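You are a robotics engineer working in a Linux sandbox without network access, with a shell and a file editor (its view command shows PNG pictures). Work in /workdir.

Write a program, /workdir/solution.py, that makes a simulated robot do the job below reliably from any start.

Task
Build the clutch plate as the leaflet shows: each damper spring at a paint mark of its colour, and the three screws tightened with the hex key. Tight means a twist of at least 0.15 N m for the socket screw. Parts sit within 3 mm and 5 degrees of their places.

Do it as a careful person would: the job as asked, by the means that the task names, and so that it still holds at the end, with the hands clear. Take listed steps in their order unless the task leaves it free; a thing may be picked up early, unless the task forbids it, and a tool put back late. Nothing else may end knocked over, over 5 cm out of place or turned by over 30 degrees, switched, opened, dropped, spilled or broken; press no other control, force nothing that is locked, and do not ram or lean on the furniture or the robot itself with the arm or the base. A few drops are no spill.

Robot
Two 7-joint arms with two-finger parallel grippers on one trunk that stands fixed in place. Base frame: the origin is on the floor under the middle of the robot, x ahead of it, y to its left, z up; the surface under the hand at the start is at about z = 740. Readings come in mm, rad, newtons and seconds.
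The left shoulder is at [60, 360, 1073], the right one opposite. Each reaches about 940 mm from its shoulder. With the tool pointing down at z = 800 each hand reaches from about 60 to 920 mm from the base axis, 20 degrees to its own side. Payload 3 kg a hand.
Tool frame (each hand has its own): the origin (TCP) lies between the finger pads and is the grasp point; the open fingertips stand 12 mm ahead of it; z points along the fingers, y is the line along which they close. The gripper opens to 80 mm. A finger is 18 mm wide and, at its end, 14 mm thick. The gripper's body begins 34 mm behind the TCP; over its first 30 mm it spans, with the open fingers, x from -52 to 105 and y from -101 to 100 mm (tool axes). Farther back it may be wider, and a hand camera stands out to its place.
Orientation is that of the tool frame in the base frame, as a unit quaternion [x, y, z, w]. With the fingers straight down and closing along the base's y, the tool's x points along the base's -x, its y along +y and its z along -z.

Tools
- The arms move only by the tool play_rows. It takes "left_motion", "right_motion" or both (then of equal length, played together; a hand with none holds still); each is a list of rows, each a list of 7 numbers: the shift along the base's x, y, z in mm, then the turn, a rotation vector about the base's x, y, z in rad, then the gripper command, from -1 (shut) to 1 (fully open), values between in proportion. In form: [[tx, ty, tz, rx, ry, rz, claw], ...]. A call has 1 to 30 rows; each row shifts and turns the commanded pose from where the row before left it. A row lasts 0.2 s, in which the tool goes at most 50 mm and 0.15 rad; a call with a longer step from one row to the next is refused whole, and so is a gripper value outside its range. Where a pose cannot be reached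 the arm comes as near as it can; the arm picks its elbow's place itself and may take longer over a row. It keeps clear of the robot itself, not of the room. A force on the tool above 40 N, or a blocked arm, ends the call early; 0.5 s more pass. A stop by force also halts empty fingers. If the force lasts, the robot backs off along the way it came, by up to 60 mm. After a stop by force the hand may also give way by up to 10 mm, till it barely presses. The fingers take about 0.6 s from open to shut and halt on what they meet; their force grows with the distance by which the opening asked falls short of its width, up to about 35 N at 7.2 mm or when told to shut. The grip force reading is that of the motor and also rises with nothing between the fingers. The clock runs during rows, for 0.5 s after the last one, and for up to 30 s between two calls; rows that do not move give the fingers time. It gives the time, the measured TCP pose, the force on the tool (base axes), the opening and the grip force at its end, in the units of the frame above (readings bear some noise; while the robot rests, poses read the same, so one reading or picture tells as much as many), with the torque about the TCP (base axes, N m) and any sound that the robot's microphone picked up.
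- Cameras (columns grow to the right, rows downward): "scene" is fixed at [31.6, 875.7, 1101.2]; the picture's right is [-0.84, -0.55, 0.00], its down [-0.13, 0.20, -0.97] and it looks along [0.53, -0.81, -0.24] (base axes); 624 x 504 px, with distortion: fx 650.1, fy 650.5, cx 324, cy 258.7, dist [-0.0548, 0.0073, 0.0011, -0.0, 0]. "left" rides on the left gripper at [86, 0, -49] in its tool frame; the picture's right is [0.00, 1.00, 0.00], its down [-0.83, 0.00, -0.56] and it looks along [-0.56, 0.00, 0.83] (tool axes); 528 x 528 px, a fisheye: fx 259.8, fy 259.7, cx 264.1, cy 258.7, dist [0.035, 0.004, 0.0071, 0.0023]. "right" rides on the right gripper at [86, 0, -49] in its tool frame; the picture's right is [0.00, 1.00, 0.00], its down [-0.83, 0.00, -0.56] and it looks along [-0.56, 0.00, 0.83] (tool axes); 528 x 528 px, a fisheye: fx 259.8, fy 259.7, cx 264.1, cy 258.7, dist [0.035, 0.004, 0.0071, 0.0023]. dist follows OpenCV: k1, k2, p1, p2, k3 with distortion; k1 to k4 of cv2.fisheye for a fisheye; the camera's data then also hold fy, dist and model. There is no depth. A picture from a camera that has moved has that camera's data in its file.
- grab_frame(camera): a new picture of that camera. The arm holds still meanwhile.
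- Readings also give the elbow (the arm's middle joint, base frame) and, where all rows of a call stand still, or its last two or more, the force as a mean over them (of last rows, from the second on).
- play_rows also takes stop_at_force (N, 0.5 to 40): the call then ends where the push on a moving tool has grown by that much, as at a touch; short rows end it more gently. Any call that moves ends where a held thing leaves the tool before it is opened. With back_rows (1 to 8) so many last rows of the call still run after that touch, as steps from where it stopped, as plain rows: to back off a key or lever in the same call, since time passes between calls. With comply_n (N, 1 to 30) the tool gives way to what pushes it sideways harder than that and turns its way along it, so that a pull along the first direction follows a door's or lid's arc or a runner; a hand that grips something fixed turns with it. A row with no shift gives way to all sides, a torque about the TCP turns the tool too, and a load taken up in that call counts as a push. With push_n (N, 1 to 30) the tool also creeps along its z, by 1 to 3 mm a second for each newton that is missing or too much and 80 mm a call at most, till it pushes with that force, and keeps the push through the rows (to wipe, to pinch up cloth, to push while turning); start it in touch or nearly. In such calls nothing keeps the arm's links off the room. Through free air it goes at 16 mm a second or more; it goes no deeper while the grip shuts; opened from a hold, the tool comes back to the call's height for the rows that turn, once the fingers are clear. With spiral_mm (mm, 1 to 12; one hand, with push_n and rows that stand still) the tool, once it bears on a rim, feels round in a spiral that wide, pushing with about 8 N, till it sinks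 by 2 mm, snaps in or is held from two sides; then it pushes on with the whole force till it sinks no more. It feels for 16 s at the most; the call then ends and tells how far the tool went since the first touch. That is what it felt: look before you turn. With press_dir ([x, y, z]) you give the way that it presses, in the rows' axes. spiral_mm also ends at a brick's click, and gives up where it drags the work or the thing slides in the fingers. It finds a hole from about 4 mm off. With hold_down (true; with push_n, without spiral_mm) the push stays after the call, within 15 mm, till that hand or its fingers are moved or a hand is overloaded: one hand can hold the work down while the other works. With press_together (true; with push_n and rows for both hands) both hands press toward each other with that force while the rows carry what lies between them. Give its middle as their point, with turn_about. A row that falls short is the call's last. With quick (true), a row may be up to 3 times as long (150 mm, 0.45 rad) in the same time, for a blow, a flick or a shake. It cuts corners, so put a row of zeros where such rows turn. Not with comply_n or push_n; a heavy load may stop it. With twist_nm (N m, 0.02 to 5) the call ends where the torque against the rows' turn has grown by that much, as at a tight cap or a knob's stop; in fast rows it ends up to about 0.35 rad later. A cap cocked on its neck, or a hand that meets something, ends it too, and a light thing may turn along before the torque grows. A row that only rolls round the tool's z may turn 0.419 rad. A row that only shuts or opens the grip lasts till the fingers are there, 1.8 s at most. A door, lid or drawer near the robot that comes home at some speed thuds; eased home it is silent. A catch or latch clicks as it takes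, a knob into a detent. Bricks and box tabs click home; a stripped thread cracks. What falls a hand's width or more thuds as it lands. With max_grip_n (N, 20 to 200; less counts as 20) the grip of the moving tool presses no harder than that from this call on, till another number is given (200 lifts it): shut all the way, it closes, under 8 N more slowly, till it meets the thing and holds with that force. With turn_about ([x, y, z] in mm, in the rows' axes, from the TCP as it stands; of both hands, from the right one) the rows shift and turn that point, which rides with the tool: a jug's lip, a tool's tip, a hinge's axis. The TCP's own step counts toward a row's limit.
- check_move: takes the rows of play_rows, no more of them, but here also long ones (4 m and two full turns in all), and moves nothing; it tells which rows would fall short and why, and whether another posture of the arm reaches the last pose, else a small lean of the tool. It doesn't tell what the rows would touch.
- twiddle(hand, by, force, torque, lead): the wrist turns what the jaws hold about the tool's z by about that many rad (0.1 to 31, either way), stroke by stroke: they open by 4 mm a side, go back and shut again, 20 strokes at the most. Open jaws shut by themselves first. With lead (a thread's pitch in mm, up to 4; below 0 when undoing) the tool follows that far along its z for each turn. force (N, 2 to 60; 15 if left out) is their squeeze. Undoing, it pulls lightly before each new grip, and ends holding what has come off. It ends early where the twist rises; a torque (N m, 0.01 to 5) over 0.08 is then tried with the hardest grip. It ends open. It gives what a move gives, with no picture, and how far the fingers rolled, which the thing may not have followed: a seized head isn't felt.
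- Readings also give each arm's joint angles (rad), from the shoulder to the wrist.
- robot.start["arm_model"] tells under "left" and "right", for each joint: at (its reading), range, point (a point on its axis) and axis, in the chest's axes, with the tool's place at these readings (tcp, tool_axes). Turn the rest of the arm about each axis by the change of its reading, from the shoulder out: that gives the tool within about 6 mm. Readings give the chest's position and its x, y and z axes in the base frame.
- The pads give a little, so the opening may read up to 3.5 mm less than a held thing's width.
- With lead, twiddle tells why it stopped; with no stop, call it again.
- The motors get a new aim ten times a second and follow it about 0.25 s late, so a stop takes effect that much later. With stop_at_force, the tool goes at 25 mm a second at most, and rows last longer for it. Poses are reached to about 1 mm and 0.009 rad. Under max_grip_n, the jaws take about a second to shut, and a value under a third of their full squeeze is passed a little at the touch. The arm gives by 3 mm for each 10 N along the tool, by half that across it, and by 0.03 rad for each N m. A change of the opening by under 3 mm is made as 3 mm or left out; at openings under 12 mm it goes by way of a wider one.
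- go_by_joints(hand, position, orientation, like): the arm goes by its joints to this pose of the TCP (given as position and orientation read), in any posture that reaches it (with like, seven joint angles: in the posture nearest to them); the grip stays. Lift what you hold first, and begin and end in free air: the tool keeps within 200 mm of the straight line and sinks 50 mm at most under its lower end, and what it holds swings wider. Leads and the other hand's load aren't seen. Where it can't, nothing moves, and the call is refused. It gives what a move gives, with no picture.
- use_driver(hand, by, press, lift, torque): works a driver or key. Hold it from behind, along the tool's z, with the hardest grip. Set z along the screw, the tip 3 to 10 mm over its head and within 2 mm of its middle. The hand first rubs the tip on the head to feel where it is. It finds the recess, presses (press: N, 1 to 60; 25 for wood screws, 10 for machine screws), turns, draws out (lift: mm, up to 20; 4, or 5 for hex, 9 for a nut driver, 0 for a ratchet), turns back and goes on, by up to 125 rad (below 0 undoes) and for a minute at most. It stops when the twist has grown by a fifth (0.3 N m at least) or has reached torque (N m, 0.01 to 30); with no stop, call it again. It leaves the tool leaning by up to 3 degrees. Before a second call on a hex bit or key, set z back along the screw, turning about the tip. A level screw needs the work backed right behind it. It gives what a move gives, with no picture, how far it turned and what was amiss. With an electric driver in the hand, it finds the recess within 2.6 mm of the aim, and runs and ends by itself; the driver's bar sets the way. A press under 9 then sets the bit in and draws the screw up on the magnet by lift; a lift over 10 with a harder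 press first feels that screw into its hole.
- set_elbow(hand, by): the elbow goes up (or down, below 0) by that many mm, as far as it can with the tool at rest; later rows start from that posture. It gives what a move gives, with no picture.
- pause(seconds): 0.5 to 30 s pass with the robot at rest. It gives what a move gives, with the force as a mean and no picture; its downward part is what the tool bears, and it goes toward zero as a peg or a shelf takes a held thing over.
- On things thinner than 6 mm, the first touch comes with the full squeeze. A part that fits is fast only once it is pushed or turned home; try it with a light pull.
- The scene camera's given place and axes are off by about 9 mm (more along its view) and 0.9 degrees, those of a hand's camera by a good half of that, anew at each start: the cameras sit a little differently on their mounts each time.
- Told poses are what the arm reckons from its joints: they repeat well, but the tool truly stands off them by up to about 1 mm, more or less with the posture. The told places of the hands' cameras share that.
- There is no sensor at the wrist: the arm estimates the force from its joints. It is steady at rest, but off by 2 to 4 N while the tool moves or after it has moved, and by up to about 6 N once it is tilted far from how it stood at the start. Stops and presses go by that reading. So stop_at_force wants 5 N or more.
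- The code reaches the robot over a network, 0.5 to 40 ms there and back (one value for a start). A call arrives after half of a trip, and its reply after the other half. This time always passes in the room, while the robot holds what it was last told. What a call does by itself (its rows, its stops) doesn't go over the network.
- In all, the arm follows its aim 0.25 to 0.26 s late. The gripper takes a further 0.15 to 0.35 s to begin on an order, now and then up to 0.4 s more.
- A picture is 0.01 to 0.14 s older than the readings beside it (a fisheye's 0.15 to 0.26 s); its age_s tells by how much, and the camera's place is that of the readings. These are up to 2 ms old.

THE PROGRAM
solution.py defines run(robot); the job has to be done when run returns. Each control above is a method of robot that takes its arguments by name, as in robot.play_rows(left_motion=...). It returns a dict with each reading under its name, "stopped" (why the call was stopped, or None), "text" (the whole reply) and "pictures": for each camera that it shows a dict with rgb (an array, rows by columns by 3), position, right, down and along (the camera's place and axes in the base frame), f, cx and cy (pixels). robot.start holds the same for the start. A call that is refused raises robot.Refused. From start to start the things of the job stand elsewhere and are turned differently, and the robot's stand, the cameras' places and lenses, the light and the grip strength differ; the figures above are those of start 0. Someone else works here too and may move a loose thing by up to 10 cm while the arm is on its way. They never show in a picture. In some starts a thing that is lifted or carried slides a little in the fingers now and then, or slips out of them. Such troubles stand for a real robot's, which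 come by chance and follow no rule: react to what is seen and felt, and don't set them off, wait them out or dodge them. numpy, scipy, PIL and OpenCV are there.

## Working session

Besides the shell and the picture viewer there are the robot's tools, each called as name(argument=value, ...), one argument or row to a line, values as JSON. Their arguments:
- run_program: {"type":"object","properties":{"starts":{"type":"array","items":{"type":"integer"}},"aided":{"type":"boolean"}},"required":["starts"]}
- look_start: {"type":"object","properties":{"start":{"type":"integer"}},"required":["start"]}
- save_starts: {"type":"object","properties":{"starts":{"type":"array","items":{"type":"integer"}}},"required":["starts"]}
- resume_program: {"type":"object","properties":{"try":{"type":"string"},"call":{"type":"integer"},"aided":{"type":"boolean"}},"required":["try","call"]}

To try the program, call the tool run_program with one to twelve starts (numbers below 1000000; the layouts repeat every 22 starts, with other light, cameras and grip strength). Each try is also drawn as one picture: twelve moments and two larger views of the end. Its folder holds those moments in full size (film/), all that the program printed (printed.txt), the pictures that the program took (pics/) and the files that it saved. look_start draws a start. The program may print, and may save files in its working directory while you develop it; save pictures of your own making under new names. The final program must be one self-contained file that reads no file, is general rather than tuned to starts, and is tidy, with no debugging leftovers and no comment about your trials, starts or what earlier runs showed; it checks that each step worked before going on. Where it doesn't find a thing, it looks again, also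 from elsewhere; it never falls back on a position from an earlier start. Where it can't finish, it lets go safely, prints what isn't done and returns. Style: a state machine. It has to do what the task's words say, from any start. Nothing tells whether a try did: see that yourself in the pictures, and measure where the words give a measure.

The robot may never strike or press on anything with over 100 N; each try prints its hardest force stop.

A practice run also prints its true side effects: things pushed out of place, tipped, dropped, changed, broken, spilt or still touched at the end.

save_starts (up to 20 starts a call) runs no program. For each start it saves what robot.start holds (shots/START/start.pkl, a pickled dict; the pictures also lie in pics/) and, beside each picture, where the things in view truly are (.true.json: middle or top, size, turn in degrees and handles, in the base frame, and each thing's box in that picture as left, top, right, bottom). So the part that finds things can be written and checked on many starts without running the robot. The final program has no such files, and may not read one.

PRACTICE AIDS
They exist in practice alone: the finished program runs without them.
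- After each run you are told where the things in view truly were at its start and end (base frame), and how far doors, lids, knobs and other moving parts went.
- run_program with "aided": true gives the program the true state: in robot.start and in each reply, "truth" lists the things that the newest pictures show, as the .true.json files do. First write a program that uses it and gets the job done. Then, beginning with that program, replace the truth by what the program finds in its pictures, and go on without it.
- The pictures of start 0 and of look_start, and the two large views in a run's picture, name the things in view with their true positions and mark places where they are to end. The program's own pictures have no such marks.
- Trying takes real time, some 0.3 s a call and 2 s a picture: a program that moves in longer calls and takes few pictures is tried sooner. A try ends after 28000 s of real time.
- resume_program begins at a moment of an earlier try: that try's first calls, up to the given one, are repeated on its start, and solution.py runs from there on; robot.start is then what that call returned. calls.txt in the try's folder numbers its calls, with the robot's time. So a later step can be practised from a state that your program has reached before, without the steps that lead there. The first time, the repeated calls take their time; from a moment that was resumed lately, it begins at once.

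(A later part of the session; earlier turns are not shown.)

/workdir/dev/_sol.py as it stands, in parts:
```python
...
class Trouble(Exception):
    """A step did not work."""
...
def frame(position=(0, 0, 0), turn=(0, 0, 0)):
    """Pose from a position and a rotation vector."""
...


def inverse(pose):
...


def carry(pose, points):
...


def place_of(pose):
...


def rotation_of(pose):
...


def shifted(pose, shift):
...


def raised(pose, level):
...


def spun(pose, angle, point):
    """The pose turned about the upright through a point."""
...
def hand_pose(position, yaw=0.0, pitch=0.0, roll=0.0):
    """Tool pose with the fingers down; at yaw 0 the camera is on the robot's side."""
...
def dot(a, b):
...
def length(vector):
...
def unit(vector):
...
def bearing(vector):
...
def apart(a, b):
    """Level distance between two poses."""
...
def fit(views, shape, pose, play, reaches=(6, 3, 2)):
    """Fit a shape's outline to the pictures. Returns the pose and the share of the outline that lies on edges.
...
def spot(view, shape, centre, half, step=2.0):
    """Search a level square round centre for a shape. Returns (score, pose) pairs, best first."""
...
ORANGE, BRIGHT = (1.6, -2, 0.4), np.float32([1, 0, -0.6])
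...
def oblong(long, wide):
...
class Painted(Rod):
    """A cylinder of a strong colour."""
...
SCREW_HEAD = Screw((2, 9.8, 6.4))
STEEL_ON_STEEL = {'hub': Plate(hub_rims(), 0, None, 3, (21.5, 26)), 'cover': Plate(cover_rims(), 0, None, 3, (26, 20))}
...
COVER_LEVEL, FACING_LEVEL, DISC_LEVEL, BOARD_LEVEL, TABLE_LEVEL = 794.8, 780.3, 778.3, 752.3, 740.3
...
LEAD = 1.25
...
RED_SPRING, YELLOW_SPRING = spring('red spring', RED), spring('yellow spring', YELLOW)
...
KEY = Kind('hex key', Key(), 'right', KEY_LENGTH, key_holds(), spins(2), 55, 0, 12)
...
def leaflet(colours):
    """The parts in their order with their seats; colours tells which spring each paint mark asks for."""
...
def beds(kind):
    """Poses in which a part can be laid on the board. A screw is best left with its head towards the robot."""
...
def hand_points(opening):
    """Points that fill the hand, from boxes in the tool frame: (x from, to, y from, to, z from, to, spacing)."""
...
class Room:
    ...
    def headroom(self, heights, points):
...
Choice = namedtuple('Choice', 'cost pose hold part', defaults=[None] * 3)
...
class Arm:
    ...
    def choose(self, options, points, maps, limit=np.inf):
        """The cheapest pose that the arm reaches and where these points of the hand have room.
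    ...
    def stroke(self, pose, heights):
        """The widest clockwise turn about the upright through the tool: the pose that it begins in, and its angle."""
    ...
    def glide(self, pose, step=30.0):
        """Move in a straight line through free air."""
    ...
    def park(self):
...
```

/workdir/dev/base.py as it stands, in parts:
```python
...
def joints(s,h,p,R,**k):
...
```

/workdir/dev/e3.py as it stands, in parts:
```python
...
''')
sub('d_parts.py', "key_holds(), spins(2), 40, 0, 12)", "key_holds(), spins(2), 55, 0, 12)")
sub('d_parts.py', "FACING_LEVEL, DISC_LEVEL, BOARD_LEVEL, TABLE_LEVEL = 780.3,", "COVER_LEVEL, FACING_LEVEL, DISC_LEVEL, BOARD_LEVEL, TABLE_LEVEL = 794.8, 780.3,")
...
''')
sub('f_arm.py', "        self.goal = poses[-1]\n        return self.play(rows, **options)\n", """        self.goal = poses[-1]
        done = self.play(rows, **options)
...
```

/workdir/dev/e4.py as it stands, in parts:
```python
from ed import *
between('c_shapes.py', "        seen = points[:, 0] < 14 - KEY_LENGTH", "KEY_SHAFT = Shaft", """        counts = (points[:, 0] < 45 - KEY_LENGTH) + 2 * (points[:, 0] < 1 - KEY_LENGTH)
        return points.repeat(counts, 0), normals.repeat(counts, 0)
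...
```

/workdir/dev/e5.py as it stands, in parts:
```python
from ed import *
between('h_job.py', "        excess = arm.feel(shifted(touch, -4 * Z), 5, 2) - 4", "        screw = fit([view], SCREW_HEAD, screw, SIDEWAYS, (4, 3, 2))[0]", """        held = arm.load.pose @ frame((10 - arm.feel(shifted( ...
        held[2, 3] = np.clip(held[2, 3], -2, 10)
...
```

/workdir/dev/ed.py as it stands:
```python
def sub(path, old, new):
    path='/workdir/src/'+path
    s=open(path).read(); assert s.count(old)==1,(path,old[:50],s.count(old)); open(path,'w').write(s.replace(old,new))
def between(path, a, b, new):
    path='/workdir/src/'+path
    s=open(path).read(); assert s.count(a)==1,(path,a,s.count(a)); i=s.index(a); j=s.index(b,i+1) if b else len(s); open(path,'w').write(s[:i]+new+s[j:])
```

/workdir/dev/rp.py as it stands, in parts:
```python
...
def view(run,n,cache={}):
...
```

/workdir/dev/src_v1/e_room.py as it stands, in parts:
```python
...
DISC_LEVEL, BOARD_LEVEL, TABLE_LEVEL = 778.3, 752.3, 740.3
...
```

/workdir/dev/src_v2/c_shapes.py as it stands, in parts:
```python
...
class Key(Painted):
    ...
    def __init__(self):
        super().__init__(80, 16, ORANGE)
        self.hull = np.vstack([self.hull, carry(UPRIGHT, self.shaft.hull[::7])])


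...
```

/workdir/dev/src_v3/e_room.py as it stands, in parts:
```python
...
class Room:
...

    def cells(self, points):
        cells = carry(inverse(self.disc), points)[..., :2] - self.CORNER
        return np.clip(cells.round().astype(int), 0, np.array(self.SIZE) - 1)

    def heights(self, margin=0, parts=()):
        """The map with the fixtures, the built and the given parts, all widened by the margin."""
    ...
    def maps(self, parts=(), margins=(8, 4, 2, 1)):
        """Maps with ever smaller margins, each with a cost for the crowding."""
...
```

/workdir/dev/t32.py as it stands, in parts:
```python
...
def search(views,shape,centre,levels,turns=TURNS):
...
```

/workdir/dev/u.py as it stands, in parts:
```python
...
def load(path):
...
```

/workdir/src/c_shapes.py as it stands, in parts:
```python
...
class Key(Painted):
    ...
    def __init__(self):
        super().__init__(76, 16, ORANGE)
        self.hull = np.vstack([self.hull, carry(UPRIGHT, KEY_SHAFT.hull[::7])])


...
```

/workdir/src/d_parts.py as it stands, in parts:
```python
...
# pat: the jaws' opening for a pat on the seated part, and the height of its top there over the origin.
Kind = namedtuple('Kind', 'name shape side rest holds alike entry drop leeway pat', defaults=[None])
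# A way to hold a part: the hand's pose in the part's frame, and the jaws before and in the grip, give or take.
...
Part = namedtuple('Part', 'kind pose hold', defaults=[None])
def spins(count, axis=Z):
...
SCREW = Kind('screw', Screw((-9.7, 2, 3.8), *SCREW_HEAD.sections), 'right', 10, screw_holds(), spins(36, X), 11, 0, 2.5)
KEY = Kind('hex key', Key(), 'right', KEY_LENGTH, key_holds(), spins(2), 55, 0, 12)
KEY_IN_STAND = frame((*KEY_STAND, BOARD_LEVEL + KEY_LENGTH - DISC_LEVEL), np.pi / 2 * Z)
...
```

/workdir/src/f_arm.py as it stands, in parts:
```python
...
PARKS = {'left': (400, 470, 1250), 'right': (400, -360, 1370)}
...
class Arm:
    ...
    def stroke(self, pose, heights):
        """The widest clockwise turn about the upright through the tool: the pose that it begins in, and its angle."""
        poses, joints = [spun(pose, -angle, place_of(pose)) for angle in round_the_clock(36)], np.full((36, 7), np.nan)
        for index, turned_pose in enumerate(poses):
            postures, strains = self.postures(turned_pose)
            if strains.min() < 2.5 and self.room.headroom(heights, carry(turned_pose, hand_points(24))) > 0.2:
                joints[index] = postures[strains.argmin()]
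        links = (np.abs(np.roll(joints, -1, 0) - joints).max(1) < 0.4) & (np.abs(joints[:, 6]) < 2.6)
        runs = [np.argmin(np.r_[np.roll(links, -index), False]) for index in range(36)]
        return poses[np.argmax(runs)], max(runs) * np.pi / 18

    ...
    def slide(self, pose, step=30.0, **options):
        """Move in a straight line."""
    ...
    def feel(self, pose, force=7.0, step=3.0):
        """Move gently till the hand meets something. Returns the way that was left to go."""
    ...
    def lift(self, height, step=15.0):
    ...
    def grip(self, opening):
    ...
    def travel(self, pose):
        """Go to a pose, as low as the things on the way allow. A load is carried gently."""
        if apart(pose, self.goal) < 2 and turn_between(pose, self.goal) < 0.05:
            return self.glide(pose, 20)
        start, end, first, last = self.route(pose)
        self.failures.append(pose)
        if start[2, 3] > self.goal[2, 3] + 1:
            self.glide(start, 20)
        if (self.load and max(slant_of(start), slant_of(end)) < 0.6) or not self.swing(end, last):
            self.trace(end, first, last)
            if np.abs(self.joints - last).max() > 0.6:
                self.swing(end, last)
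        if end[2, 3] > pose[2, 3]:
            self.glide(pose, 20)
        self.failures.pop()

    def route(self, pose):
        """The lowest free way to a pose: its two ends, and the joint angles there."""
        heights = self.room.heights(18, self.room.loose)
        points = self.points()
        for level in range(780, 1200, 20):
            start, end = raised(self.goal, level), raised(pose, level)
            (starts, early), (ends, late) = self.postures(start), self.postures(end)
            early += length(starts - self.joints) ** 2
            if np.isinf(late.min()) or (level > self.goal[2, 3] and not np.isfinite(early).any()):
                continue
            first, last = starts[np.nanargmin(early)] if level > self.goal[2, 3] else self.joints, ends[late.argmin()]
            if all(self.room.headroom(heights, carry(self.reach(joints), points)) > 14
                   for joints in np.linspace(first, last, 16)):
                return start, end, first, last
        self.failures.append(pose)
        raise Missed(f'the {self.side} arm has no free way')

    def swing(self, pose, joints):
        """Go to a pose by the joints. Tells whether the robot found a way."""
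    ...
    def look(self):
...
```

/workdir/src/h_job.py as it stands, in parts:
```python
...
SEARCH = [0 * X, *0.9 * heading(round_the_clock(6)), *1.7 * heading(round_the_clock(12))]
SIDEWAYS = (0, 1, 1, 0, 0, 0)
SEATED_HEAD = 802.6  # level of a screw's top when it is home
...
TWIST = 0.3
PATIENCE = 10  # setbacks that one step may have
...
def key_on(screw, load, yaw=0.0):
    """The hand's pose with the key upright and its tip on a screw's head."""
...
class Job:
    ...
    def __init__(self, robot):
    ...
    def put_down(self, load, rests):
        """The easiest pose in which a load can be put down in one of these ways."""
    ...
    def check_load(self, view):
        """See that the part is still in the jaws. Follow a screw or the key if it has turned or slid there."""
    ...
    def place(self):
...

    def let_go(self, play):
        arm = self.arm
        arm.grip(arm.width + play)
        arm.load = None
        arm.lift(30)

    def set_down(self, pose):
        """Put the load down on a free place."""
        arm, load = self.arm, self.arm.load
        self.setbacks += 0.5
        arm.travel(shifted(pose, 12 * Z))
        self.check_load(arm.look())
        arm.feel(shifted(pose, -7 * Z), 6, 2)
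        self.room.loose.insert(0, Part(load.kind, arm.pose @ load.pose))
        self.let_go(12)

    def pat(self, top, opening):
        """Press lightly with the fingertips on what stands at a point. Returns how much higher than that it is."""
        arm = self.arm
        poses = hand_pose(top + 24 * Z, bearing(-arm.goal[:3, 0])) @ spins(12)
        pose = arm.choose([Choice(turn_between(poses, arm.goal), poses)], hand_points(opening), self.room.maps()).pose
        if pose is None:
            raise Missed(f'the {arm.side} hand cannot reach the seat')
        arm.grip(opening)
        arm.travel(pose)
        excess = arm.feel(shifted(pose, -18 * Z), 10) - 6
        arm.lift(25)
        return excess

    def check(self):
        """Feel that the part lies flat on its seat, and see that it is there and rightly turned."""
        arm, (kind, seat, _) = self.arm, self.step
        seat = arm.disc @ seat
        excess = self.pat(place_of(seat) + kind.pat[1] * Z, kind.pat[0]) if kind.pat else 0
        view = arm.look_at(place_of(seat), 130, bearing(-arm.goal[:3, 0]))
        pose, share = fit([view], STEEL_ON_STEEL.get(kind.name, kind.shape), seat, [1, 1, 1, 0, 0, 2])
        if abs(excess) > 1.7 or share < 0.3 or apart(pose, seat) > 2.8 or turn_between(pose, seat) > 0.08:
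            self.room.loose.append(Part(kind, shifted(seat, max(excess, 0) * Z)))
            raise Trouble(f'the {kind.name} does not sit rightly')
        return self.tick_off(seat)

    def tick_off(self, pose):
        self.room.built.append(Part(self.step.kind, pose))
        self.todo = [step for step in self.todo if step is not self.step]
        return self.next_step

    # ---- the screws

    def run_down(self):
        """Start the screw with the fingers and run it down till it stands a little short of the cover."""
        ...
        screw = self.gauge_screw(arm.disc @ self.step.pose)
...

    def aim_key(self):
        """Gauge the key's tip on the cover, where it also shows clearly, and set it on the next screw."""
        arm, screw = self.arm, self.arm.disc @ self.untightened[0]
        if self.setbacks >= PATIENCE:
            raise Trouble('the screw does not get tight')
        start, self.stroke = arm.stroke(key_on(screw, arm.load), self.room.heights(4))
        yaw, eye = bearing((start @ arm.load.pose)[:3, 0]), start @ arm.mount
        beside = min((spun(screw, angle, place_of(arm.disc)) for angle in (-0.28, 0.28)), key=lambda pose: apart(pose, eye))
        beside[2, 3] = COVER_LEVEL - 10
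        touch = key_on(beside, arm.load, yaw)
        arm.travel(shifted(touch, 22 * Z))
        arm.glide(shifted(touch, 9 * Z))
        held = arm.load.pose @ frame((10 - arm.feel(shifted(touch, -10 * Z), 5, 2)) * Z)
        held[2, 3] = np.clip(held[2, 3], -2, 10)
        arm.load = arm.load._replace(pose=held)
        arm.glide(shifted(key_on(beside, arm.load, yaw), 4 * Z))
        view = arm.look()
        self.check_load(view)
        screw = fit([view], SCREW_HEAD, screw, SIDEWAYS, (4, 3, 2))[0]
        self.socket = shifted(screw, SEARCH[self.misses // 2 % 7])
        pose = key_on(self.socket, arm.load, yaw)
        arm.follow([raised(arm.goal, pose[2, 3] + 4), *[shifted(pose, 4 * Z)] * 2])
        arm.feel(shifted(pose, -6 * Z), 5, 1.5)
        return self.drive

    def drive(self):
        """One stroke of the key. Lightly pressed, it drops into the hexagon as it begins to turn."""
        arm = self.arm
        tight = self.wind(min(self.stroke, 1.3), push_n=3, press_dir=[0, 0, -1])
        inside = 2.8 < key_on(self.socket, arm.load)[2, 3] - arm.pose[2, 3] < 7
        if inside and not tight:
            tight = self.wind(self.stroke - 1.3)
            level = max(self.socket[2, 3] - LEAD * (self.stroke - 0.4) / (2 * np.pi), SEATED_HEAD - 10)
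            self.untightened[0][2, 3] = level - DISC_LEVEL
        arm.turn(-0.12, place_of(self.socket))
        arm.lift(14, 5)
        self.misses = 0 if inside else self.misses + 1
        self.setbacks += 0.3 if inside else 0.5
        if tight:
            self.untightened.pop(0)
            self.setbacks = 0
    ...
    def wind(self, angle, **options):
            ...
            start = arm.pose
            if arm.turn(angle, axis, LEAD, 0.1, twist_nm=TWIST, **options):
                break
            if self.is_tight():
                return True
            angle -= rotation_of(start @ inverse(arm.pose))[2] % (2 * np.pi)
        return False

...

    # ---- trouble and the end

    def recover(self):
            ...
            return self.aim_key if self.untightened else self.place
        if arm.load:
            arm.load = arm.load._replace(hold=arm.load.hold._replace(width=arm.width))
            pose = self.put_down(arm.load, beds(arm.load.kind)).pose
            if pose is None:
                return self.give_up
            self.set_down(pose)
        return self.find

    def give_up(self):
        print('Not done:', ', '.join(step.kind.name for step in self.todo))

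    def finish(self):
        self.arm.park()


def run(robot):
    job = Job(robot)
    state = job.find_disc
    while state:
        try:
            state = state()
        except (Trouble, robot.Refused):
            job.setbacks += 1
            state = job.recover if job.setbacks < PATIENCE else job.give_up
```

View /workdir/v/a.png

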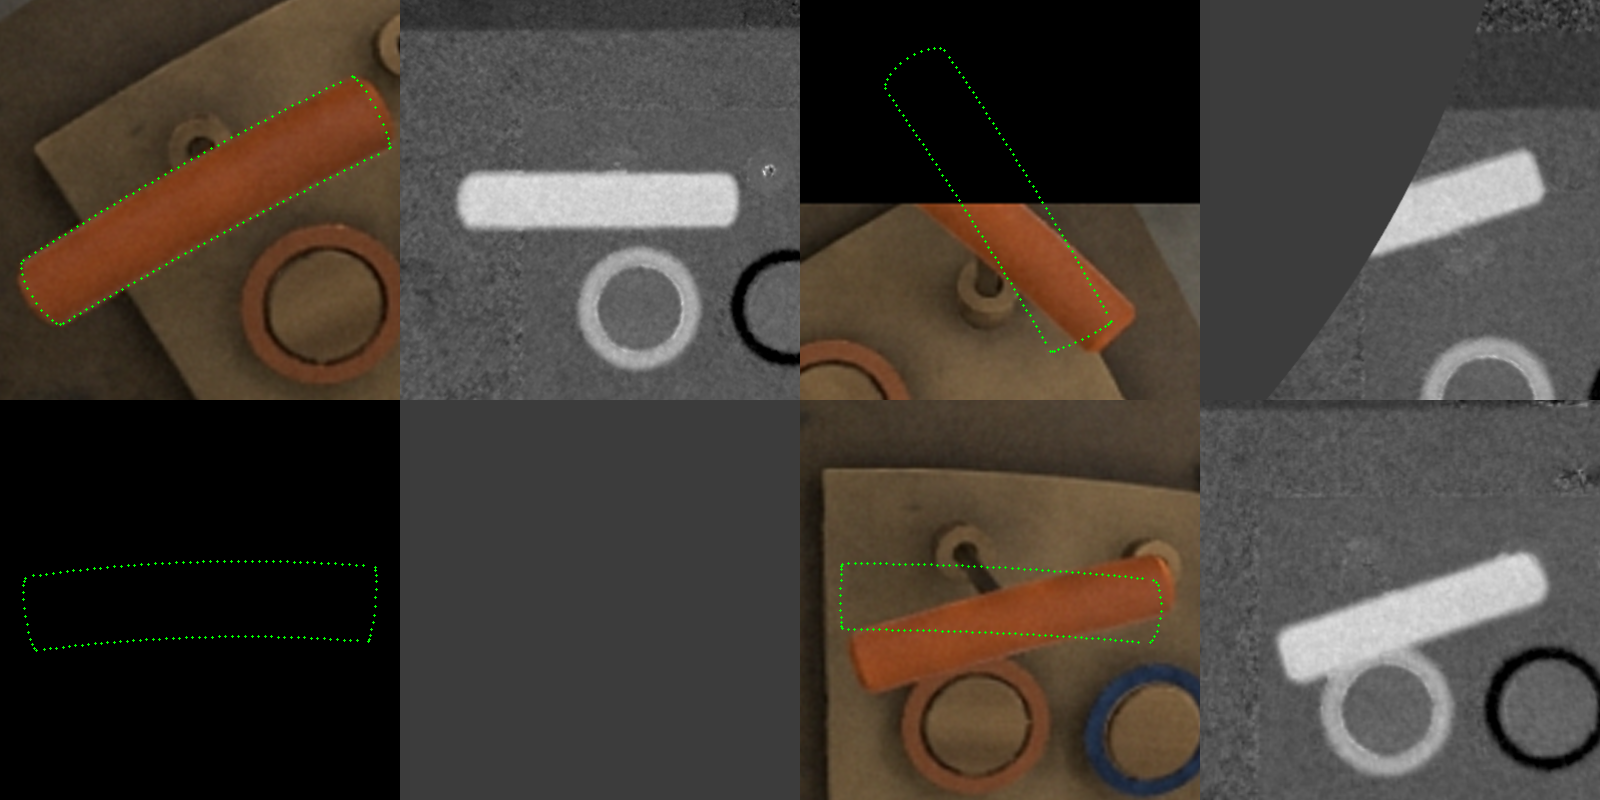

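```bash
cd /workdir/dev && grep -h -o '"name": "long hex key"[^}]*' ../shots/0/pics/*.true.json | head -2; cat > t51.py <<'E'
from st import *
import re
cases=[]
for f in sorted(glob.glob('/workdir/runs/0[12]*/log.txt')):
    run=f.split('/')[-2]
    for l in open(f):
        m=re.search(r'^ *(\d+) .*spot hex key \[\((.*?), \[(.*?), (.*?)\]',l)
        if m: cases.append((run,int(m.group(1)),float(m.group(3)),float(m.group(4))))
cases+=[('020_start79',266,312,-425)]
for run,n,x,y in cases:
    try: v=view(run,n)
    except Exception as e: print(run,n,'x'); continue
    out=[]
    for L,R in ((76,76),(78,81),(80,83),(82,85)):
        s=Painted(L,16,ORANGE); s.rims=oblong(R,16.5)
        r=spot(v,s,np.array([x,y,860.3]),20)
        if not r: out.append('-'); continue
        p,q=fit([v],s,r[0][1],[4,4,0,0,0,10])
        out.append('%.2f/%.2f'%(r[0][0],q))
    print(run,n,out)
E
python3 t51.py
```

```text
"name": "long hex key", "centre": [403.0, -280.0, 810.0], "size": [80.0, 16.0, 116.0], "yaw": -90.0, "tilt": 0, "foot_top_z": [752.0, 868.0]
"name": "long hex key", "centre": [403.0, -280.0, 810.0], "size": [80.0, 16.0, 116.0], "yaw": -90.0, "tilt": 0, "foot_top_z": [752.0, 868.0], "box": [44, -50, 175, 32]
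016_start47 974 ['0.62/0.75', '0.70/0.78', '0.72/0.74', '0.70/0.69']
016_start49 1011 ['0.62/0.63', '0.70/0.75', '0.73/0.78', '0.71/0.73']
016_start52 691 ['0.63/0.79', '0.71/0.75', '0.73/0.78', '0.70/0.75']
017_start66 146 ['0.63/0.73', '0.71/0.78', '0.72/0.75', '0.70/0.71']
017_start67 137 ['0.63/0.67', '0.71/0.75', '0.73/0.71', '0.71/0.72']
017_start68 163 ['0.63/0.80', '0.70/0.81', '0.72/0.77', '0.70/0.77']
017_start72 142 ['0.63/0.80', '0.71/0.84', '0.72/0.76', '0.70/0.75']
017_start74 143 ['0.62/0.73', '0.71/0.76', '0.73/0.73', '0.71/0.69']
017_start79 186 ['0.63/0.73', '0.71/0.72', '0.73/0.77', '0.71/0.68']
017_start80 135 ['0.63/0.77', '0.72/0.79', '0.73/0.75', '0.71/0.77']
017_start85 131 ['0.62/0.69', '0.69/0.73', '0.72/0.69', '0.70/0.67']
017_start85 774 ['0.67/0.52', '0.68/0.41', '0.67/0.43', '0.63/0.46']
017_start85 780 ['0.58/0.10', '-', '-', '-']
017_start85 792 ['0.56/0.65', '0.62/0.63', '0.66/0.63', '0.68/0.60']
020_start66 145 ['0.62/0.66', '0.70/0.71', '0.72/0.73', '0.70/0.65']
020_start67 141 ['0.63/0.75', '0.72/0.75', '0.73/0.78', '0.71/0.72']
020_start67 239 ['0.62/0.79', '0.71/0.82', '0.72/0.76', '0.70/0.72']
020_start67 274 ['0.63/0.72', '0.71/0.75', '0.73/0.73', '0.71/0.67']
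020_start67 309 ['0.61/0.72', '0.71/0.79', '0.73/0.77', '0.71/0.69']
020_start67 344 ['0.63/0.73', '0.72/0.75', '0.74/0.74', '0.71/0.69']
020_start67 379 ['0.63/0.75', '0.71/0.75', '0.72/0.74', '0.71/0.67']
020_start68 139 ['0.63/0.81', '0.71/0.83', '0.73/0.78', '0.72/0.77']
020_start72 146 ['0.62/0.77', '0.71/0.77', '0.73/0.75', '0.70/0.70']
020_start79 186 ['0.62/0.70', '0.71/0.72', '0.73/0.70', '0.71/0.67']
020_start80 138 ['0.62/0.72', '0.70/0.78', '0.72/0.79', '0.70/0.72']
020_start79 266 ['0.62/0.69', '0.70/0.73', '0.70/0.71', '0.68/0.66']
```

```bash
cd /workdir && grep -c "REFUSED" runs/01[3-9]*/log.txt runs/02*/log.txt | grep -v ":0"; grep -h -A1 "REFUSED" runs/01[3-9]*/log.txt runs/02*/log.txt | cut -c1-170 | head -60; cat dev/t36.py; python3 - <<'E'
import re,glob,numpy as np
n=0;bad=[]
for f in sorted(glob.glob('/workdir/runs/01[3-9]*/log.txt')+glob.glob('/workdir/runs/02*/log.txt')):
    for l in open(f):
        m=re.search(r'travel (\w+) \[(.*?)\] yaw (\S+) tilt (\d+) \[(.*?)\]',l)
        if m:
            n+=1;q=np.array(m.group(5).split(),float)
            if abs(q[2])>1.0: bad.append(f.split('/')[-2]+l[:130].rstrip())
print(n,len(bad)); print('\n'.join(bad[:40]))
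E
```

```text
runs/016_start45/log.txt:7
runs/016_start49/log.txt:2
runs/020_start79/log.txt:1
 601  749.2 REFUSED go_by_joints it found no way there; nothing moved
 601  749.2 TROUBLE it found no way there; nothing moved
--
 624  786.1 REFUSED go_by_joints it found no way there; nothing moved
 624  786.1 TROUBLE it found no way there; nothing moved
--
 647  822.7 REFUSED go_by_joints it found no way there; nothing moved
 647  822.7 TROUBLE it found no way there; nothing moved
--
 670  859.6 REFUSED go_by_joints it found no way there; nothing moved
 670  859.6 TROUBLE it found no way there; nothing moved
--
 693  896.2 REFUSED go_by_joints it found no way there; nothing moved
 693  896.2 TROUBLE it found no way there; nothing moved
--
 716  932.7 REFUSED go_by_joints it found no way there; nothing moved
 716  932.7 TROUBLE it found no way there; nothing moved
--
 739  968.2 REFUSED go_by_joints it found no way there; nothing moved
 739  968.2 TROUBLE it found no way there; nothing moved
--
 818 1120.4 REFUSED go_by_joints it found no way there; nothing moved
 818 1120.4 TROUBLE it found no way there; nothing moved
--
 861 1188.6 REFUSED go_by_joints it found no way there; nothing moved
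 861 1188.6 TROUBLE it found no way there; nothing moved
--
 237  337.4 REFUSED go_by_joints it found no way there; nothing moved
 238  338.7   travel right [ 303.3 -429.7  915.1] yaw -90 tilt 21 [ 1.8  1.  -1.9  2.9  0.8  1.3  0.7]
import pickle,glob,sys,numpy as np,re
sys.path.insert(0,'/workdir')
np.set_printoptions(precision=1,suppress=True,linewidth=200)
tot=0
for f in sorted(glob.glob('/workdir/runs/01[2-9]*/looks.pkl')):
    try: L=[l for l in pickle.load(open(f,'rb')) if l[0]=='look']
    except Exception as e: continue
    prev=None; n=0; out=[]
    for l in L:
        if len(l)<9: continue
        _,k,side,pose,mount,gain,disc,load,truth=l[:9]
        if not load or not truth: prev=None; continue
        T=[t for t in truth if t['name'].split()[-1]==load[0].split()[-1]]
        if not T: continue
        t=min(T,key=lambda t:np.linalg.norm(t['centre']-pose[:3,3]))
        rel=(np.array(t['centre'])-pose[:3,3])@pose[:3,:3]; yaw=t['yaw']-np.degrees(np.arctan2(pose[1,0],pose[0,0]))
        if prev is not None:
            n+=1; d=rel-prev[0]; dy=(yaw-prev[1]+180)%360-180
            if (np.abs(d).max()>2.2 or abs(dy)>4 or abs(t['tilt']-prev[2])>3) and load[0] not in('screw','hex key'): out.append(f"{k} {load[0]} d{d} yaw{dy:.0f} tilt {prev[2]}->{t['tilt']}")
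        prev=(rel,yaw,t['tilt'])
    log=open(f.replace('looks.pkl','log.txt')).read()
    sl=re.findall(r' *(\d+) .*! (\w+) stopped.*held thing left',log)
    print(f.split('/')[3],n,out,sl)
1995 14
015_start23  17   22.9   travel right [ 263.  -278.7  828.4] yaw 60 tilt 23 [-0.6 -0.3  1.1  3.   0.5  0.8 -1. ]
016_start45 253  288.3   travel left [315.4 295.7 808.9] yaw 43 tilt 14 [-0.8 -0.1  1.2  3.   0.8  0.4  0.3]
016_start45 306  369.5   travel right [ 373.6 -419.2  804. ] yaw -151 tilt 0 [ 1.8 -0.2 -2.2  2.9 -0.8  0.2 -3.2]
016_start45 576  718.4   travel right [ 262.  -275.7  828.3] yaw 60 tilt 23 [-0.6 -0.3  1.1  3.   0.5  0.8 -1. ]
016_start45 605  761.0   travel right [ 257.5 -275.7  828.3] yaw 60 tilt 23 [-0.6 -0.4  1.2  3.   0.6  0.8 -1.1]
016_start45 628  798.1   travel right [ 257.5 -275.7  828.3] yaw 60 tilt 23 [-0.6 -0.4  1.2  3.   0.6  0.8 -1.1]
016_start45 651  835.5   travel right [ 257.5 -275.7  828.3] yaw 60 tilt 23 [-0.6 -0.4  1.2  3.   0.6  0.8 -1.1]
016_start45 674  871.2   travel right [ 257.5 -275.7  828.3] yaw 60 tilt 23 [-0.6 -0.4  1.2  3.   0.6  0.8 -1.1]
016_start45 697  908.2   travel right [ 257.5 -275.7  828.3] yaw 60 tilt 23 [-0.6 -0.4  1.2  3.   0.6  0.8 -1.1]
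016_start45 720  944.1   travel right [ 257.5 -275.7  828.3] yaw 60 tilt 23 [-0.6 -0.4  1.2  3.   0.6  0.8 -1.1]
016_start47 506  610.0   travel right [ 306.8 -195.1  787.5] yaw 0 tilt 9 [-0.8 -0.8  2.   2.9  1.8  0.6 -0.5]
017_start67  71   96.0   travel right [ 306.6 -260.2  810.5] yaw 0 tilt 10 [-0.7 -0.1  1.2  3.   0.5  0.4 -0. ]
020_start67  71   91.8   travel right [ 306.6 -259.8  810.5] yaw 0 tilt 10 [-0.6 -0.1  1.1  3.   0.5  0.4  0. ]
020_start79 238  338.7   travel right [ 303.3 -429.7  915.1] yaw -90 tilt 21 [ 1.8  1.  -1.9  2.9  0.8  1.3  0.7]
```

```bash
cd /workdir/dev && sed -i 's#01\[2-9\]\*#0[12][0-9]*#' t36.py && python3 t36.py | cut -c1-330 | awk 'length>28'; cat t44.py
```

```text
012_start1 11 ['137 red spring d[-0.   0.6  0.4] yaw-0 tilt 113->120', '273 yellow spring d[-0.1  1.   0.7] yaw-1 tilt 0->14'] []
012_start14 9 ['212 red spring d[0.1 0.1 2. ] yaw0 tilt 37->30'] [('99', 'play_rows'), ('119', 'go_by_joints')]
012_start16 11 ['119 red spring d[-0.  -0.3 -0.1] yaw-0 tilt 3->15', '264 yellow spring d[0.2 0.4 0. ] yaw1 tilt 122->129'] []
012_start19 2 ['80 hub d[ 0.9 -2.6  0.2] yaw1 tilt 0->0'] []
012_start2 10 ['144 red spring d[ 0.5 -0.4  0.4] yaw-0 tilt 0->14', '203 red spring d[0.7 0.3 0.1] yaw-0 tilt 0->14', '289 yellow spring d[-0.2 -0.3  0.4] yaw0 tilt 0->14', '320 friction washer d[-1.1  0.5 -0.1] yaw4 tilt 0->0'] [('376', 'go_by_joints')]
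012_start21 7 ['107 red spring d[-0.7 -0.1 -0.5] yaw-0 tilt 1->10'] []
012_start7 8 ['238 yellow spring d[1.6 1.2 0.1] yaw1 tilt 0->14', '267 yellow spring d[ 1.7 -0.2  0.7] yaw-0 tilt 0->14'] []
016_start45 13 ['145 red spring d[ 0.2 -1.4  0.3] yaw0 tilt 114->126', '207 yellow spring d[-0.3 -0.8 -0.7] yaw0 tilt 0->4', '266 yellow spring d[-0.2  0.  -0.2] yaw-0 tilt 0->14', '464 cover d[ 0.1 -0.9  6.3] yaw1 tilt 0->0'] [('347', 'play_rows'), ('410', 'play_rows'), ('435', 'play_rows'), ('534', 'go_by_joints')]
016_start47 26 ['204 yellow spring d[ 0.3 -0.7  0.4] yaw-1 tilt 0->4', '275 yellow spring d[-0.   0.2 -0.4] yaw-1 tilt 141->148'] []
016_start52 18 ['227 yellow spring d[ 0.2 -0.4 -0.5] yaw-1 tilt 0->14', '257 yellow spring d[0.1 0.  0.3] yaw-0 tilt 0->14'] []
016_start58 1 [] [('99', 'play_rows'), ('124', 'play_rows'), ('149', 'play_rows'), ('174', 'play_rows'), ('199', 'play_rows'), ('224', 'play_rows')]
016_start63 10 ['83 hub d[ 0.4 -0.6  5.3] yaw-1 tilt 0->0', '208 red spring d[0.1 0.5 3.7] yaw-0 tilt 0->3'] [('253', 'go_by_joints'), ('428', 'go_by_joints')]
017_start66 33 ['47 cover d[-0.5  0.2  3.2] yaw-1 tilt 0->0'] []
017_start72 28 ['47 cover d[-0.3  1.1  2.8] yaw0 tilt 0->0'] []
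017_start85 25 [] [('725', 'play_rows')]
020_start79 6 ['87 cover d[-0.1  0.1  5.9] yaw1 tilt 0->0'] []
from st import *
K={v.name:v for v in list(globals().values()) if isinstance(v,Kind)}
for run in sorted(glob.glob('/workdir/runs/01[56]_*')+glob.glob('/workdir/runs/020_*')):
    run=run.split('/')[-1]; out=[]
    for n,x in looks(run).items():
        if x[7] and x[7][0] in sys.argv[1].split(',') and x[8]:
            v=view(run,n); k=K[x[7][0]]; pose=v.tool@x[7][1]
            T=[t for t in v.truth if t['name'].split()[-1]==k.name.split()[-1]]
            if not T: continue
            t=min(T,key=lambda t:length(t['centre']-place_of(pose)))
            if length(t['centre']-place_of(pose))>25: continue
            shape=STEEL_ON_STEEL.get(k.name,k.shape)
            a=(inverse(pose)@v.tool)[:3,:3]
            play=[np.r_[3*a[:,0],0,0,0],np.r_[3*a[:,2],0,0,0],np.r_[0,0,0,5*a[:,1]],np.r_[0,0,0,5*a[:,2]]]
            s0=fit([v],shape,pose,[.3,.3,.3,0,0,0],(2,))[1]
            p,s=fit([v],shape,pose,play,(12,8,5,3,2))
            mid={'hub':10,'cover':4.5}.get(k.name,-k.rest/2 if 'spring' not in k.name else 0)
            e0=t['centre']-carry(pose,mid*Z); e=t['centre']-carry(p,mid*Z)
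            out.append(f"{k.name[0]}{n}:{s0:.2f}/{length(e0):.1f}>{s:.2f}/{length(e):.1f}"+(f"(t{t['tilt']})" if t['tilt'] not in(0,1) else ''))
    print(run[-9:],' '.join(out))
```

```bash
cd /workdir && cp -r src dev/src_v4 && cat > /tmp/e1.py <<'E'
import sys; sys.path.insert(0,'/workdir/dev')
from ed import *
sub('c_shapes.py',"super().__init__(76, 16, ORANGE)","super().__init__(80, 16, ORANGE)")
sub('d_parts.py',"""Kind = namedtuple('Kind', 'name shape side rest holds alike entry drop leeway pat', defaults=[None])""",
"""# tolerance: how far any point of the seated part may lie from its place.
Kind = namedtuple('Kind', 'name shape side rest holds alike entry drop leeway pat tolerance', defaults=[None, 3.2])""")
sub('d_parts.py',"spins(2), 55, 0, 12)","spins(2), 55, 0, 12, tolerance=14)")
# arm
sub('f_arm.py',"""            postures, strains = self.postures(turned_pose)
            if strains.min() < 2.5 and self.room.headroom(heights, carry(turned_pose, hand_points(24))) > 0.2:
                joints[index] = postures[strains.argmin()]
""","""            postures, strains = self.postures(turned_pose)
            strain = max(strains.min(), self.postures(shifted(turned_pose, 45 * Z))[1].min())
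            if strain < 2.5 and self.room.headroom(heights, carry(turned_pose, hand_points(24))) > 0.2:
                joints[index] = postures[strains.argmin()]
""")
sub('f_arm.py',"""        start, end, first, last = self.route(pose)
""","""        if abs(self.joints[2]) > 1.7:
            self.untwist()
        start, end, first, last = self.route(pose)
""")
sub('f_arm.py',"""    def route(self, pose):
""",'''    def untwist(self):
        """Bring a twisted upper arm back to its usual posture, high up where the hand has room to swing."""
        pose = hand_pose((520, PARKS[self.side][1] / 2, 1150))
        postures, strains = self.postures(pose)
        self.slide(raised(self.goal, 1050))
        self.slide(shifted(self.goal, place_of(pose) - place_of(self.goal)))
        self.swing(pose, postures[strains.argmin()])

    def route(self, pose):
''')
# job
between('h_job.py',"    def let_go(self, play):","    def pat(self",'''    def let_go(self, play):
        arm = self.arm
        self.room.loose.insert(0, Part(arm.load.kind, arm.pose @ arm.load.pose))
        arm.grip(arm.width + play)
        arm.load = None
        arm.lift(30)

    def set_down(self, pose):
        """Put the load down on a free place."""
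        arm = self.arm
        self.setbacks += 0.5
        arm.travel(shifted(pose, 12 * Z))
        self.check_load(arm.look())
        arm.feel(shifted(pose, -7 * Z), 6, 2)
        self.let_go(12)

''')
E
python3 /tmp/e1.py; grep -n "room.loose" src/h_job.py
```

```text
132:            self.room.loose += [part for part in self.room.built if part.kind is KEY]
141:        maps = self.room.maps([other for other in self.room.loose if apart(other.pose, part.pose) > 9])
183:        return self.arm.choose(options, hand_with(load, load.hold.opening), self.room.maps(self.room.loose, (20, 6)))
203:        room.loose = [part for part in room.loose
209:            room.loose += [part for part in parts if self.is_new(part)][:wanted.count(kind) + 2 * (kind is SCREW)]
230:                parts = [part for part in self.room.loose if part.kind is kind
251:        near = [part for part in room.loose if part.kind is kind and apart(part.pose, pose) < 22]
265:            room.loose = [other for other in room.loose if apart(other.pose, part.pose) > 9]
303:        self.room.loose = [part for part in self.room.loose if apart(part.pose, pose) > 9]
355:        self.room.loose.insert(0, Part(arm.load.kind, arm.pose @ arm.load.pose))
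390:            self.room.loose.append(Part(kind, shifted(seat, max(excess, 0) * Z)))
```

```bash
cd /workdir && cat > /tmp/e2.py <<'E'
import sys; sys.path.insert(0,'/workdir/dev')
from ed import *
sub('e_room.py',"""    def cells(self, points):
""",'''    def others(self, pose):
        """The loose parts but for the one at this pose."""
        return [part for part in self.loose if apart(part.pose, pose) > 9]

    def cells(self, points):
''')
sub('h_job.py',"self.room.maps([other for other in self.room.loose if apart(other.pose, part.pose) > 9])","self.room.maps(self.room.others(part.pose))")
sub('h_job.py',"""            room.loose = [other for other in room.loose if apart(other.pose, part.pose) > 9]
""","")
sub('h_job.py',"self.room.loose = [part for part in self.room.loose if apart(part.pose, pose) > 9]","self.room.loose = self.room.others(pose)")
between('h_job.py',"        pose, share = fit([view], STEEL_ON_STEEL","    # ---- the screws",'''        shape, slack = STEEL_ON_STEEL.get(kind.name, kind.shape), kind.tolerance / 3
        pose, share = fit([view], shape, seat, slack * np.array([1, 1, 1, 0, 0, 2]), (round(6 * slack), 6, 3, 2))
        miss = length((carry(pose, shape.hull) - carry(seat, shape.hull))[:, :2]).max()
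        if abs(excess) > 1.7 or share < 0.3 or miss > kind.tolerance:
            raise Trouble(f'the {kind.name} does not sit rightly')
        return self.tick_off(seat)

    def tick_off(self, pose):
        self.room.loose = self.room.others(pose)
        self.room.built.append(Part(self.step.kind, pose))
        self.todo = [step for step in self.todo if step is not self.step]
        return self.next_step

''')
between('h_job.py',"    def aim_key(self):","    # ---- trouble and the end",'''    def aim_key(self):
        """Gauge the key's tip on the cover, where it also shows clearly, and set it on the next screw."""
        arm, screw = self.arm, self.arm.disc @ self.untightened[0]
        if self.setbacks >= PATIENCE:
            raise Trouble('the screw does not get tight')
        start, self.stroke = arm.stroke(key_on(screw, arm.load), self.room.heights(4))
        yaw = bearing((start @ arm.load.pose)[:3, 0])
        view = self.gauge_key(self.touch_beside(screw, yaw))
        screw = fit([view], SCREW_HEAD, screw, SIDEWAYS, (4, 3, 2))[0]
        self.socket = shifted(screw, SEARCH[self.misses // 2 % 7])
        pose = key_on(self.socket, arm.load, yaw)
        arm.glide(raised(arm.goal, pose[2, 3] + 4))
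        arm.glide(shifted(pose, 4 * Z))
        arm.feel(shifted(pose, -6 * Z), 5, 1.5)
        return self.drive

    def touch_beside(self, screw, yaw):
        """The hand's pose with the key's tip on the cover, beside a screw that the shaft does not hide."""
        arm, options = self.arm, []
        for angle in (-0.28, 0.28):
            beside = spun(shifted(screw, (COVER_LEVEL - 10 - screw[2, 3]) * Z), angle, place_of(arm.disc))
            for turn in (0, 0.3, 0.6, 0.9):
                pose = key_on(beside, arm.load, yaw - turn)
                to_eye, to_screw = (unit(place_of(other - beside)[:2]) for other in (pose @ arm.mount, screw))
                options.append(Choice(turn + 3 * (dot(to_eye, to_screw) < -0.85), pose))
        pose = arm.choose(options, hand_points(24), self.room.maps(margins=[4])).pose
        if pose is None:
            raise Trouble('the key does not reach the screw')
        return pose

    def gauge_key(self, touch):
        """Feel how deep the key sits in the jaws and see where its tip is. Returns the view."""
        arm = self.arm
        arm.travel(shifted(touch, 22 * Z))
        arm.glide(shifted(touch, 9 * Z))
        held = arm.load.pose @ frame((10 - arm.feel(shifted(touch, -10 * Z), 5, 2)) * Z)
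        held[2, 3] = np.clip(held[2, 3], -2, 10)
        arm.glide(shifted(touch @ arm.load.pose @ inverse(held), 4 * Z))
        arm.load = arm.load._replace(pose=held)
        view = arm.look()
        self.check_load(view)
        return view

    def drive(self):
        """One stroke of the key. Lightly pressed, it drops into the hexagon as it begins to turn."""
        arm = self.arm
        tight = self.wind(min(self.stroke, 1.3), push_n=3, press_dir=[0, 0, -1])
        if not tight and self.depth() < 4:
            arm.feel(shifted(arm.goal, (self.depth() - 5) * Z), 5, 1.5)
        inside = 2.8 < self.depth() < 7
        if inside and not tight:
            tight = self.wind(self.stroke - 1.3)
            level = max(self.socket[2, 3] - LEAD * (self.stroke - 0.4) / (2 * np.pi), SEATED_HEAD - 10)
            self.untightened[0][2, 3] = level - DISC_LEVEL
        arm.turn(-0.37 if tight else -0.12, place_of(self.socket))
        arm.lift(14, 5)
        self.misses = 0 if inside else self.misses + 1
        self.setbacks += 0.3 if inside else 0.5
        if tight:
            self.untightened.pop(0)
            self.setbacks = 0
        return self.aim_key if self.untightened else self.place

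    def depth(self):
        """How far the key's tip lies under the top of the screw."""
        return key_on(self.socket, self.arm.load)[2, 3] - self.arm.pose[2, 3]

    def wind(self, angle, **options):
        """Turn the key in the screw. Tells whether it has come tight, so that the handle pries the jaws apart."""
        arm, axis, pried = self.arm, place_of(self.socket), self.arm.width + 0.6
        while angle > 0.1 and arm.width < pried:
            start = arm.pose
            if not arm.turn(angle, axis, LEAD, 0.1, twist_nm=TWIST, **options) and arm.width < pried:
                arm.turn(0.25, axis, step=0.05)
            angle -= rotation_of(start @ inverse(arm.pose))[2] % (2 * np.pi)
        return arm.width >= pried

''')
E
python3 /tmp/e2.py
```

```text
(no output)
```

```bash
cd /workdir && for s in 66 67 72 79 80; do grep -B1 -A3 "turn -0.25" runs/020_start$s/log.txt | grep "turn" | cut -c1-150; echo; done
```

```text
 209  277.2   turn 0.05 off [ 0.2 -0.1  1.2] z 907.7 F [-1.6, 0.1, 1.9] M [0.02, -0.16, 0.56] w 17.7 q7 0.64 True
 210  278.1   turn -0.25 off [ 0.2 -0.   1. ] z 907.5 F [-0.8, -0.2, 3.1] M [0.03, 0.0, -0.07] w 14.8 q7 0.44 True
 211  278.8   turn -0.12 off [0.4 0.  1. ] z 907.5 F [-1.2, 1.1, 1.0] M [-0.04, -0.03, 0.01] w 14.8 q7 0.33 True

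 218  308.7   turn 0.05 off [ 0.1  0.  -0.2] z 904.7 F [-1.5, -2.0, 0.3] M [-0.14, 0.16, 0.96] w 18.6 q7 -0.73 True
 219  309.6   turn -0.25 off [-0.1 -0.2 -0.2] z 904.7 F [-1.0, 0.2, -0.9] M [-0.17, 0.32, 0.31] w 14.8 q7 -0.95 True
 220  310.3   turn -0.12 off [ 0.3 -0.4  0.5] z 905.4 F [-1.9, -2.4, 1.2] M [0.09, 0.12, 0.06] w 14.8 q7 -1.08 True

 192  270.7   turn 0.05 off [ 0.  -0.2 -0.5] z 905.4 F [-0.7, -0.8, -3.9] M [0.3, -0.04, 0.57] w 16.0 q7 -0.74 True
 193  272.0   turn -0.25 off [ 0.4 -0.4 -0.5] z 905.4 F [-0.5, -1.5, -0.8] M [0.04, 0.09, 0.06] w 15.0 q7 -0.96 True
 194  272.7   turn -0.12 off [ 0.2  0.  -0.3] z 905.6 F [-0.1, -0.8, -0.9] M [-0.12, 0.18, 0.08] w 15.0 q7 -1.07 True

 231  328.7   turn 0.05 off [-0.1  0.6 -0.1] z 907.1 F [-2.8, 3.1, 1.7] M [0.02, -0.09, 0.64] w 15.8 q7 0.79 True
 232  329.6   turn -0.25 off [ 0.5  0.3 -0.5] z 906.7 F [-1.2, 2.4, -0.6] M [-0.12, 0.08, 0.09] w 14.9 q7 0.6 True
 233  330.4   turn -0.12 off [-0.   0.1 -0.3] z 906.9 F [0.1, 1.4, 1.1] M [-0.05, 0.04, 0.0] w 14.9 q7 0.51 True

 189  262.9   turn 0.05 off [ 0.1 -0.1  0.5] z 906.8 F [0.2, -0.2, -0.1] M [-0.1, 0.13, 0.67] w 15.6 q7 0.77 True
 190  264.0   turn -0.25 off [ 0.2 -0.4  0.6] z 906.9 F [-2.6, 0.9, 0.2] M [0.07, -0.11, -0.16] w 14.6 q7 0.54 True
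 191  264.7   turn -0.12 off [ 0.2 -0.3  0.6] z 906.9 F [-2.5, 1.5, -0.9] M [-0.12, -0.11, -0.26] w 14.6 q7 0.42 True
```

```bash
cd /workdir && cat > /tmp/e3.py <<'E'
import sys; sys.path.insert(0,'/workdir/dev')
from ed import *
sub('h_job.py',"""            if not arm.turn(angle, axis, LEAD, 0.1, twist_nm=TWIST, **options) and arm.width < pried:
                arm.turn(0.25, axis, step=0.05)
            angle -= rotation_of(start @ inverse(arm.pose))[2] % (2 * np.pi)
""","""            if arm.turn(angle, axis, LEAD, 0.1, twist_nm=TWIST, **options):
                break
            angle -= rotation_of(start @ inverse(arm.pose))[2] % (2 * np.pi) + 0.25
            if arm.width < pried:
                arm.turn(0.25, axis, step=0.05)
""")
sub('h_job.py',"""        arm = self.arm
        tight = self.wind(min(""","""        arm, width = self.arm, self.arm.width
        tight = self.wind(min(""")
sub('h_job.py',"arm.turn(-0.37 if tight else -0.12, place_of(self.socket))","arm.turn(-0.12 - max(arm.width - width, 0) / 16, place_of(self.socket))")
between('h_job.py',"    def give_up(self):","def run(robot):",'''    def give_up(self):
        """Say what is not done, and let go of the load where it does no harm."""
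        arm = self.arm
        undone = [step.kind.name for step in self.todo or leaflet([RED_SPRING, YELLOW_SPRING] * 3)]
        print('Not in place:', ', '.join(undone) + '.', 'Screws put in but not tightened:', len(self.untightened))
        for attempt in (self.put_away, self.lower):
            if arm and arm.load:
                with suppress(Trouble, self.robot.Refused):
                    attempt()
        return self.finish

    def put_away(self):
        """Return the key to its stand, or lay another load on a free place."""
        arm, load = self.arm, self.arm.load
        if load.kind is KEY:
            return self.place()
        arm.load = load._replace(hold=load.hold._replace(width=arm.width))
        pose = self.put_down(arm.load, beds(load.kind)).pose
        if pose is None:
            raise Trouble(f'there is no free place for the {load.kind.name}')
        self.set_down(pose)

    def lower(self):
        """Let go of the load on whatever lies under it."""
        arm = self.arm
        arm.feel(shifted(arm.goal, (TABLE_LEVEL - arm.goal[2, 3]) * Z), 6, 20)
        self.let_go(12)

    def finish(self):
        if self.arm:
            with suppress(Trouble, self.robot.Refused):
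                self.arm.park()


''')
sub('h_job.py',"""        if arm.load:
            arm.load = arm.load._replace(hold=arm.load.hold._replace(width=arm.width))
            pose = self.put_down(arm.load, beds(arm.load.kind)).pose
            if pose is None:
                return self.give_up
            self.set_down(pose)
        return self.find
""","""        if arm.load:
            self.put_away()
        return self.find
""")
sub('h_job.py',"""        if load.kind is KEY:
            return self.place()
        arm.load = load._replace(hold=load.hold._replace(width=arm.width))
        pose = self.put_down(arm.load, beds(load.kind)).pose
        if pose is None:
            raise Trouble(f'there is no free place for the {load.kind.name}')
        self.set_down(pose)
""","""        arm.load = load._replace(hold=load.hold._replace(width=arm.width))
        if load.kind is KEY:
            self.place()
        elif (pose := self.put_down(arm.load, beds(load.kind)).pose) is not None:
            self.set_down(pose)
        else:
            raise Trouble(f'there is no free place for the {load.kind.name}')
""")
E
python3 /tmp/e3.py; sed -i "/_wrap(Job, 'is_tight'/d" dev/z_debug.py; python3 --version; dev/mk.sh; sed -n '/def recover/,$p' src/h_job.py
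```

```text
Python 3.13.15
    def recover(self):
        """Free the hand, put down what it may still hold, and take up the step again."""
        arm = self.arm
        if any(other.disc is None for other in self.arms.values()):
            return self.calibrate if self.room else self.give_up
        arm.wait(1)
        if arm.load and arm.width < 3:
            self.lost_at = np.r_[place_of(arm.pose)[:2], BOARD_LEVEL]
            arm.load = None
        arm.slide(shifted(arm.goal, 30 * Z), 10)
        if arm.load and arm.load.kind is KEY:
            return self.aim_key if self.untightened else self.place
        if arm.load:
            self.put_away()
        return self.find

    def give_up(self):
        """Say what is not done, and let go of the load where it does no harm."""
        arm = self.arm
        undone = [step.kind.name for step in self.todo or leaflet([RED_SPRING, YELLOW_SPRING] * 3)]
        print('Not in place:', ', '.join(undone) + '.', 'Screws put in but not tightened:', len(self.untightened))
        for attempt in (self.put_away, self.lower):
            if arm and arm.load:
                with suppress(Trouble, self.robot.Refused):
                    attempt()
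        return self.finish

    def put_away(self):
        """Return the key to its stand, or lay another load on a free place."""
        arm, load = self.arm, self.arm.load
        arm.load = load._replace(hold=load.hold._replace(width=arm.width))
        if load.kind is KEY:
            self.place()
        elif (pose := self.put_down(arm.load, beds(load.kind)).pose) is not None:
            self.set_down(pose)
        else:
            raise Trouble(f'there is no free place for the {load.kind.name}')

    def lower(self):
        """Let go of the load on whatever lies under it."""
        arm = self.arm
        arm.feel(shifted(arm.goal, (TABLE_LEVEL - arm.goal[2, 3]) * Z), 6, 20)
        self.let_go(12)

    def finish(self):
        if self.arm:
            with suppress(Trouble, self.robot.Refused):
                self.arm.park()


def run(robot):
    job = Job(robot)
    state = job.find_disc
    while state:
        try:
            state = state()
        except (Trouble, robot.Refused):
            job.setbacks += 1
            state = job.recover if job.setbacks < PATIENCE else job.give_up
```

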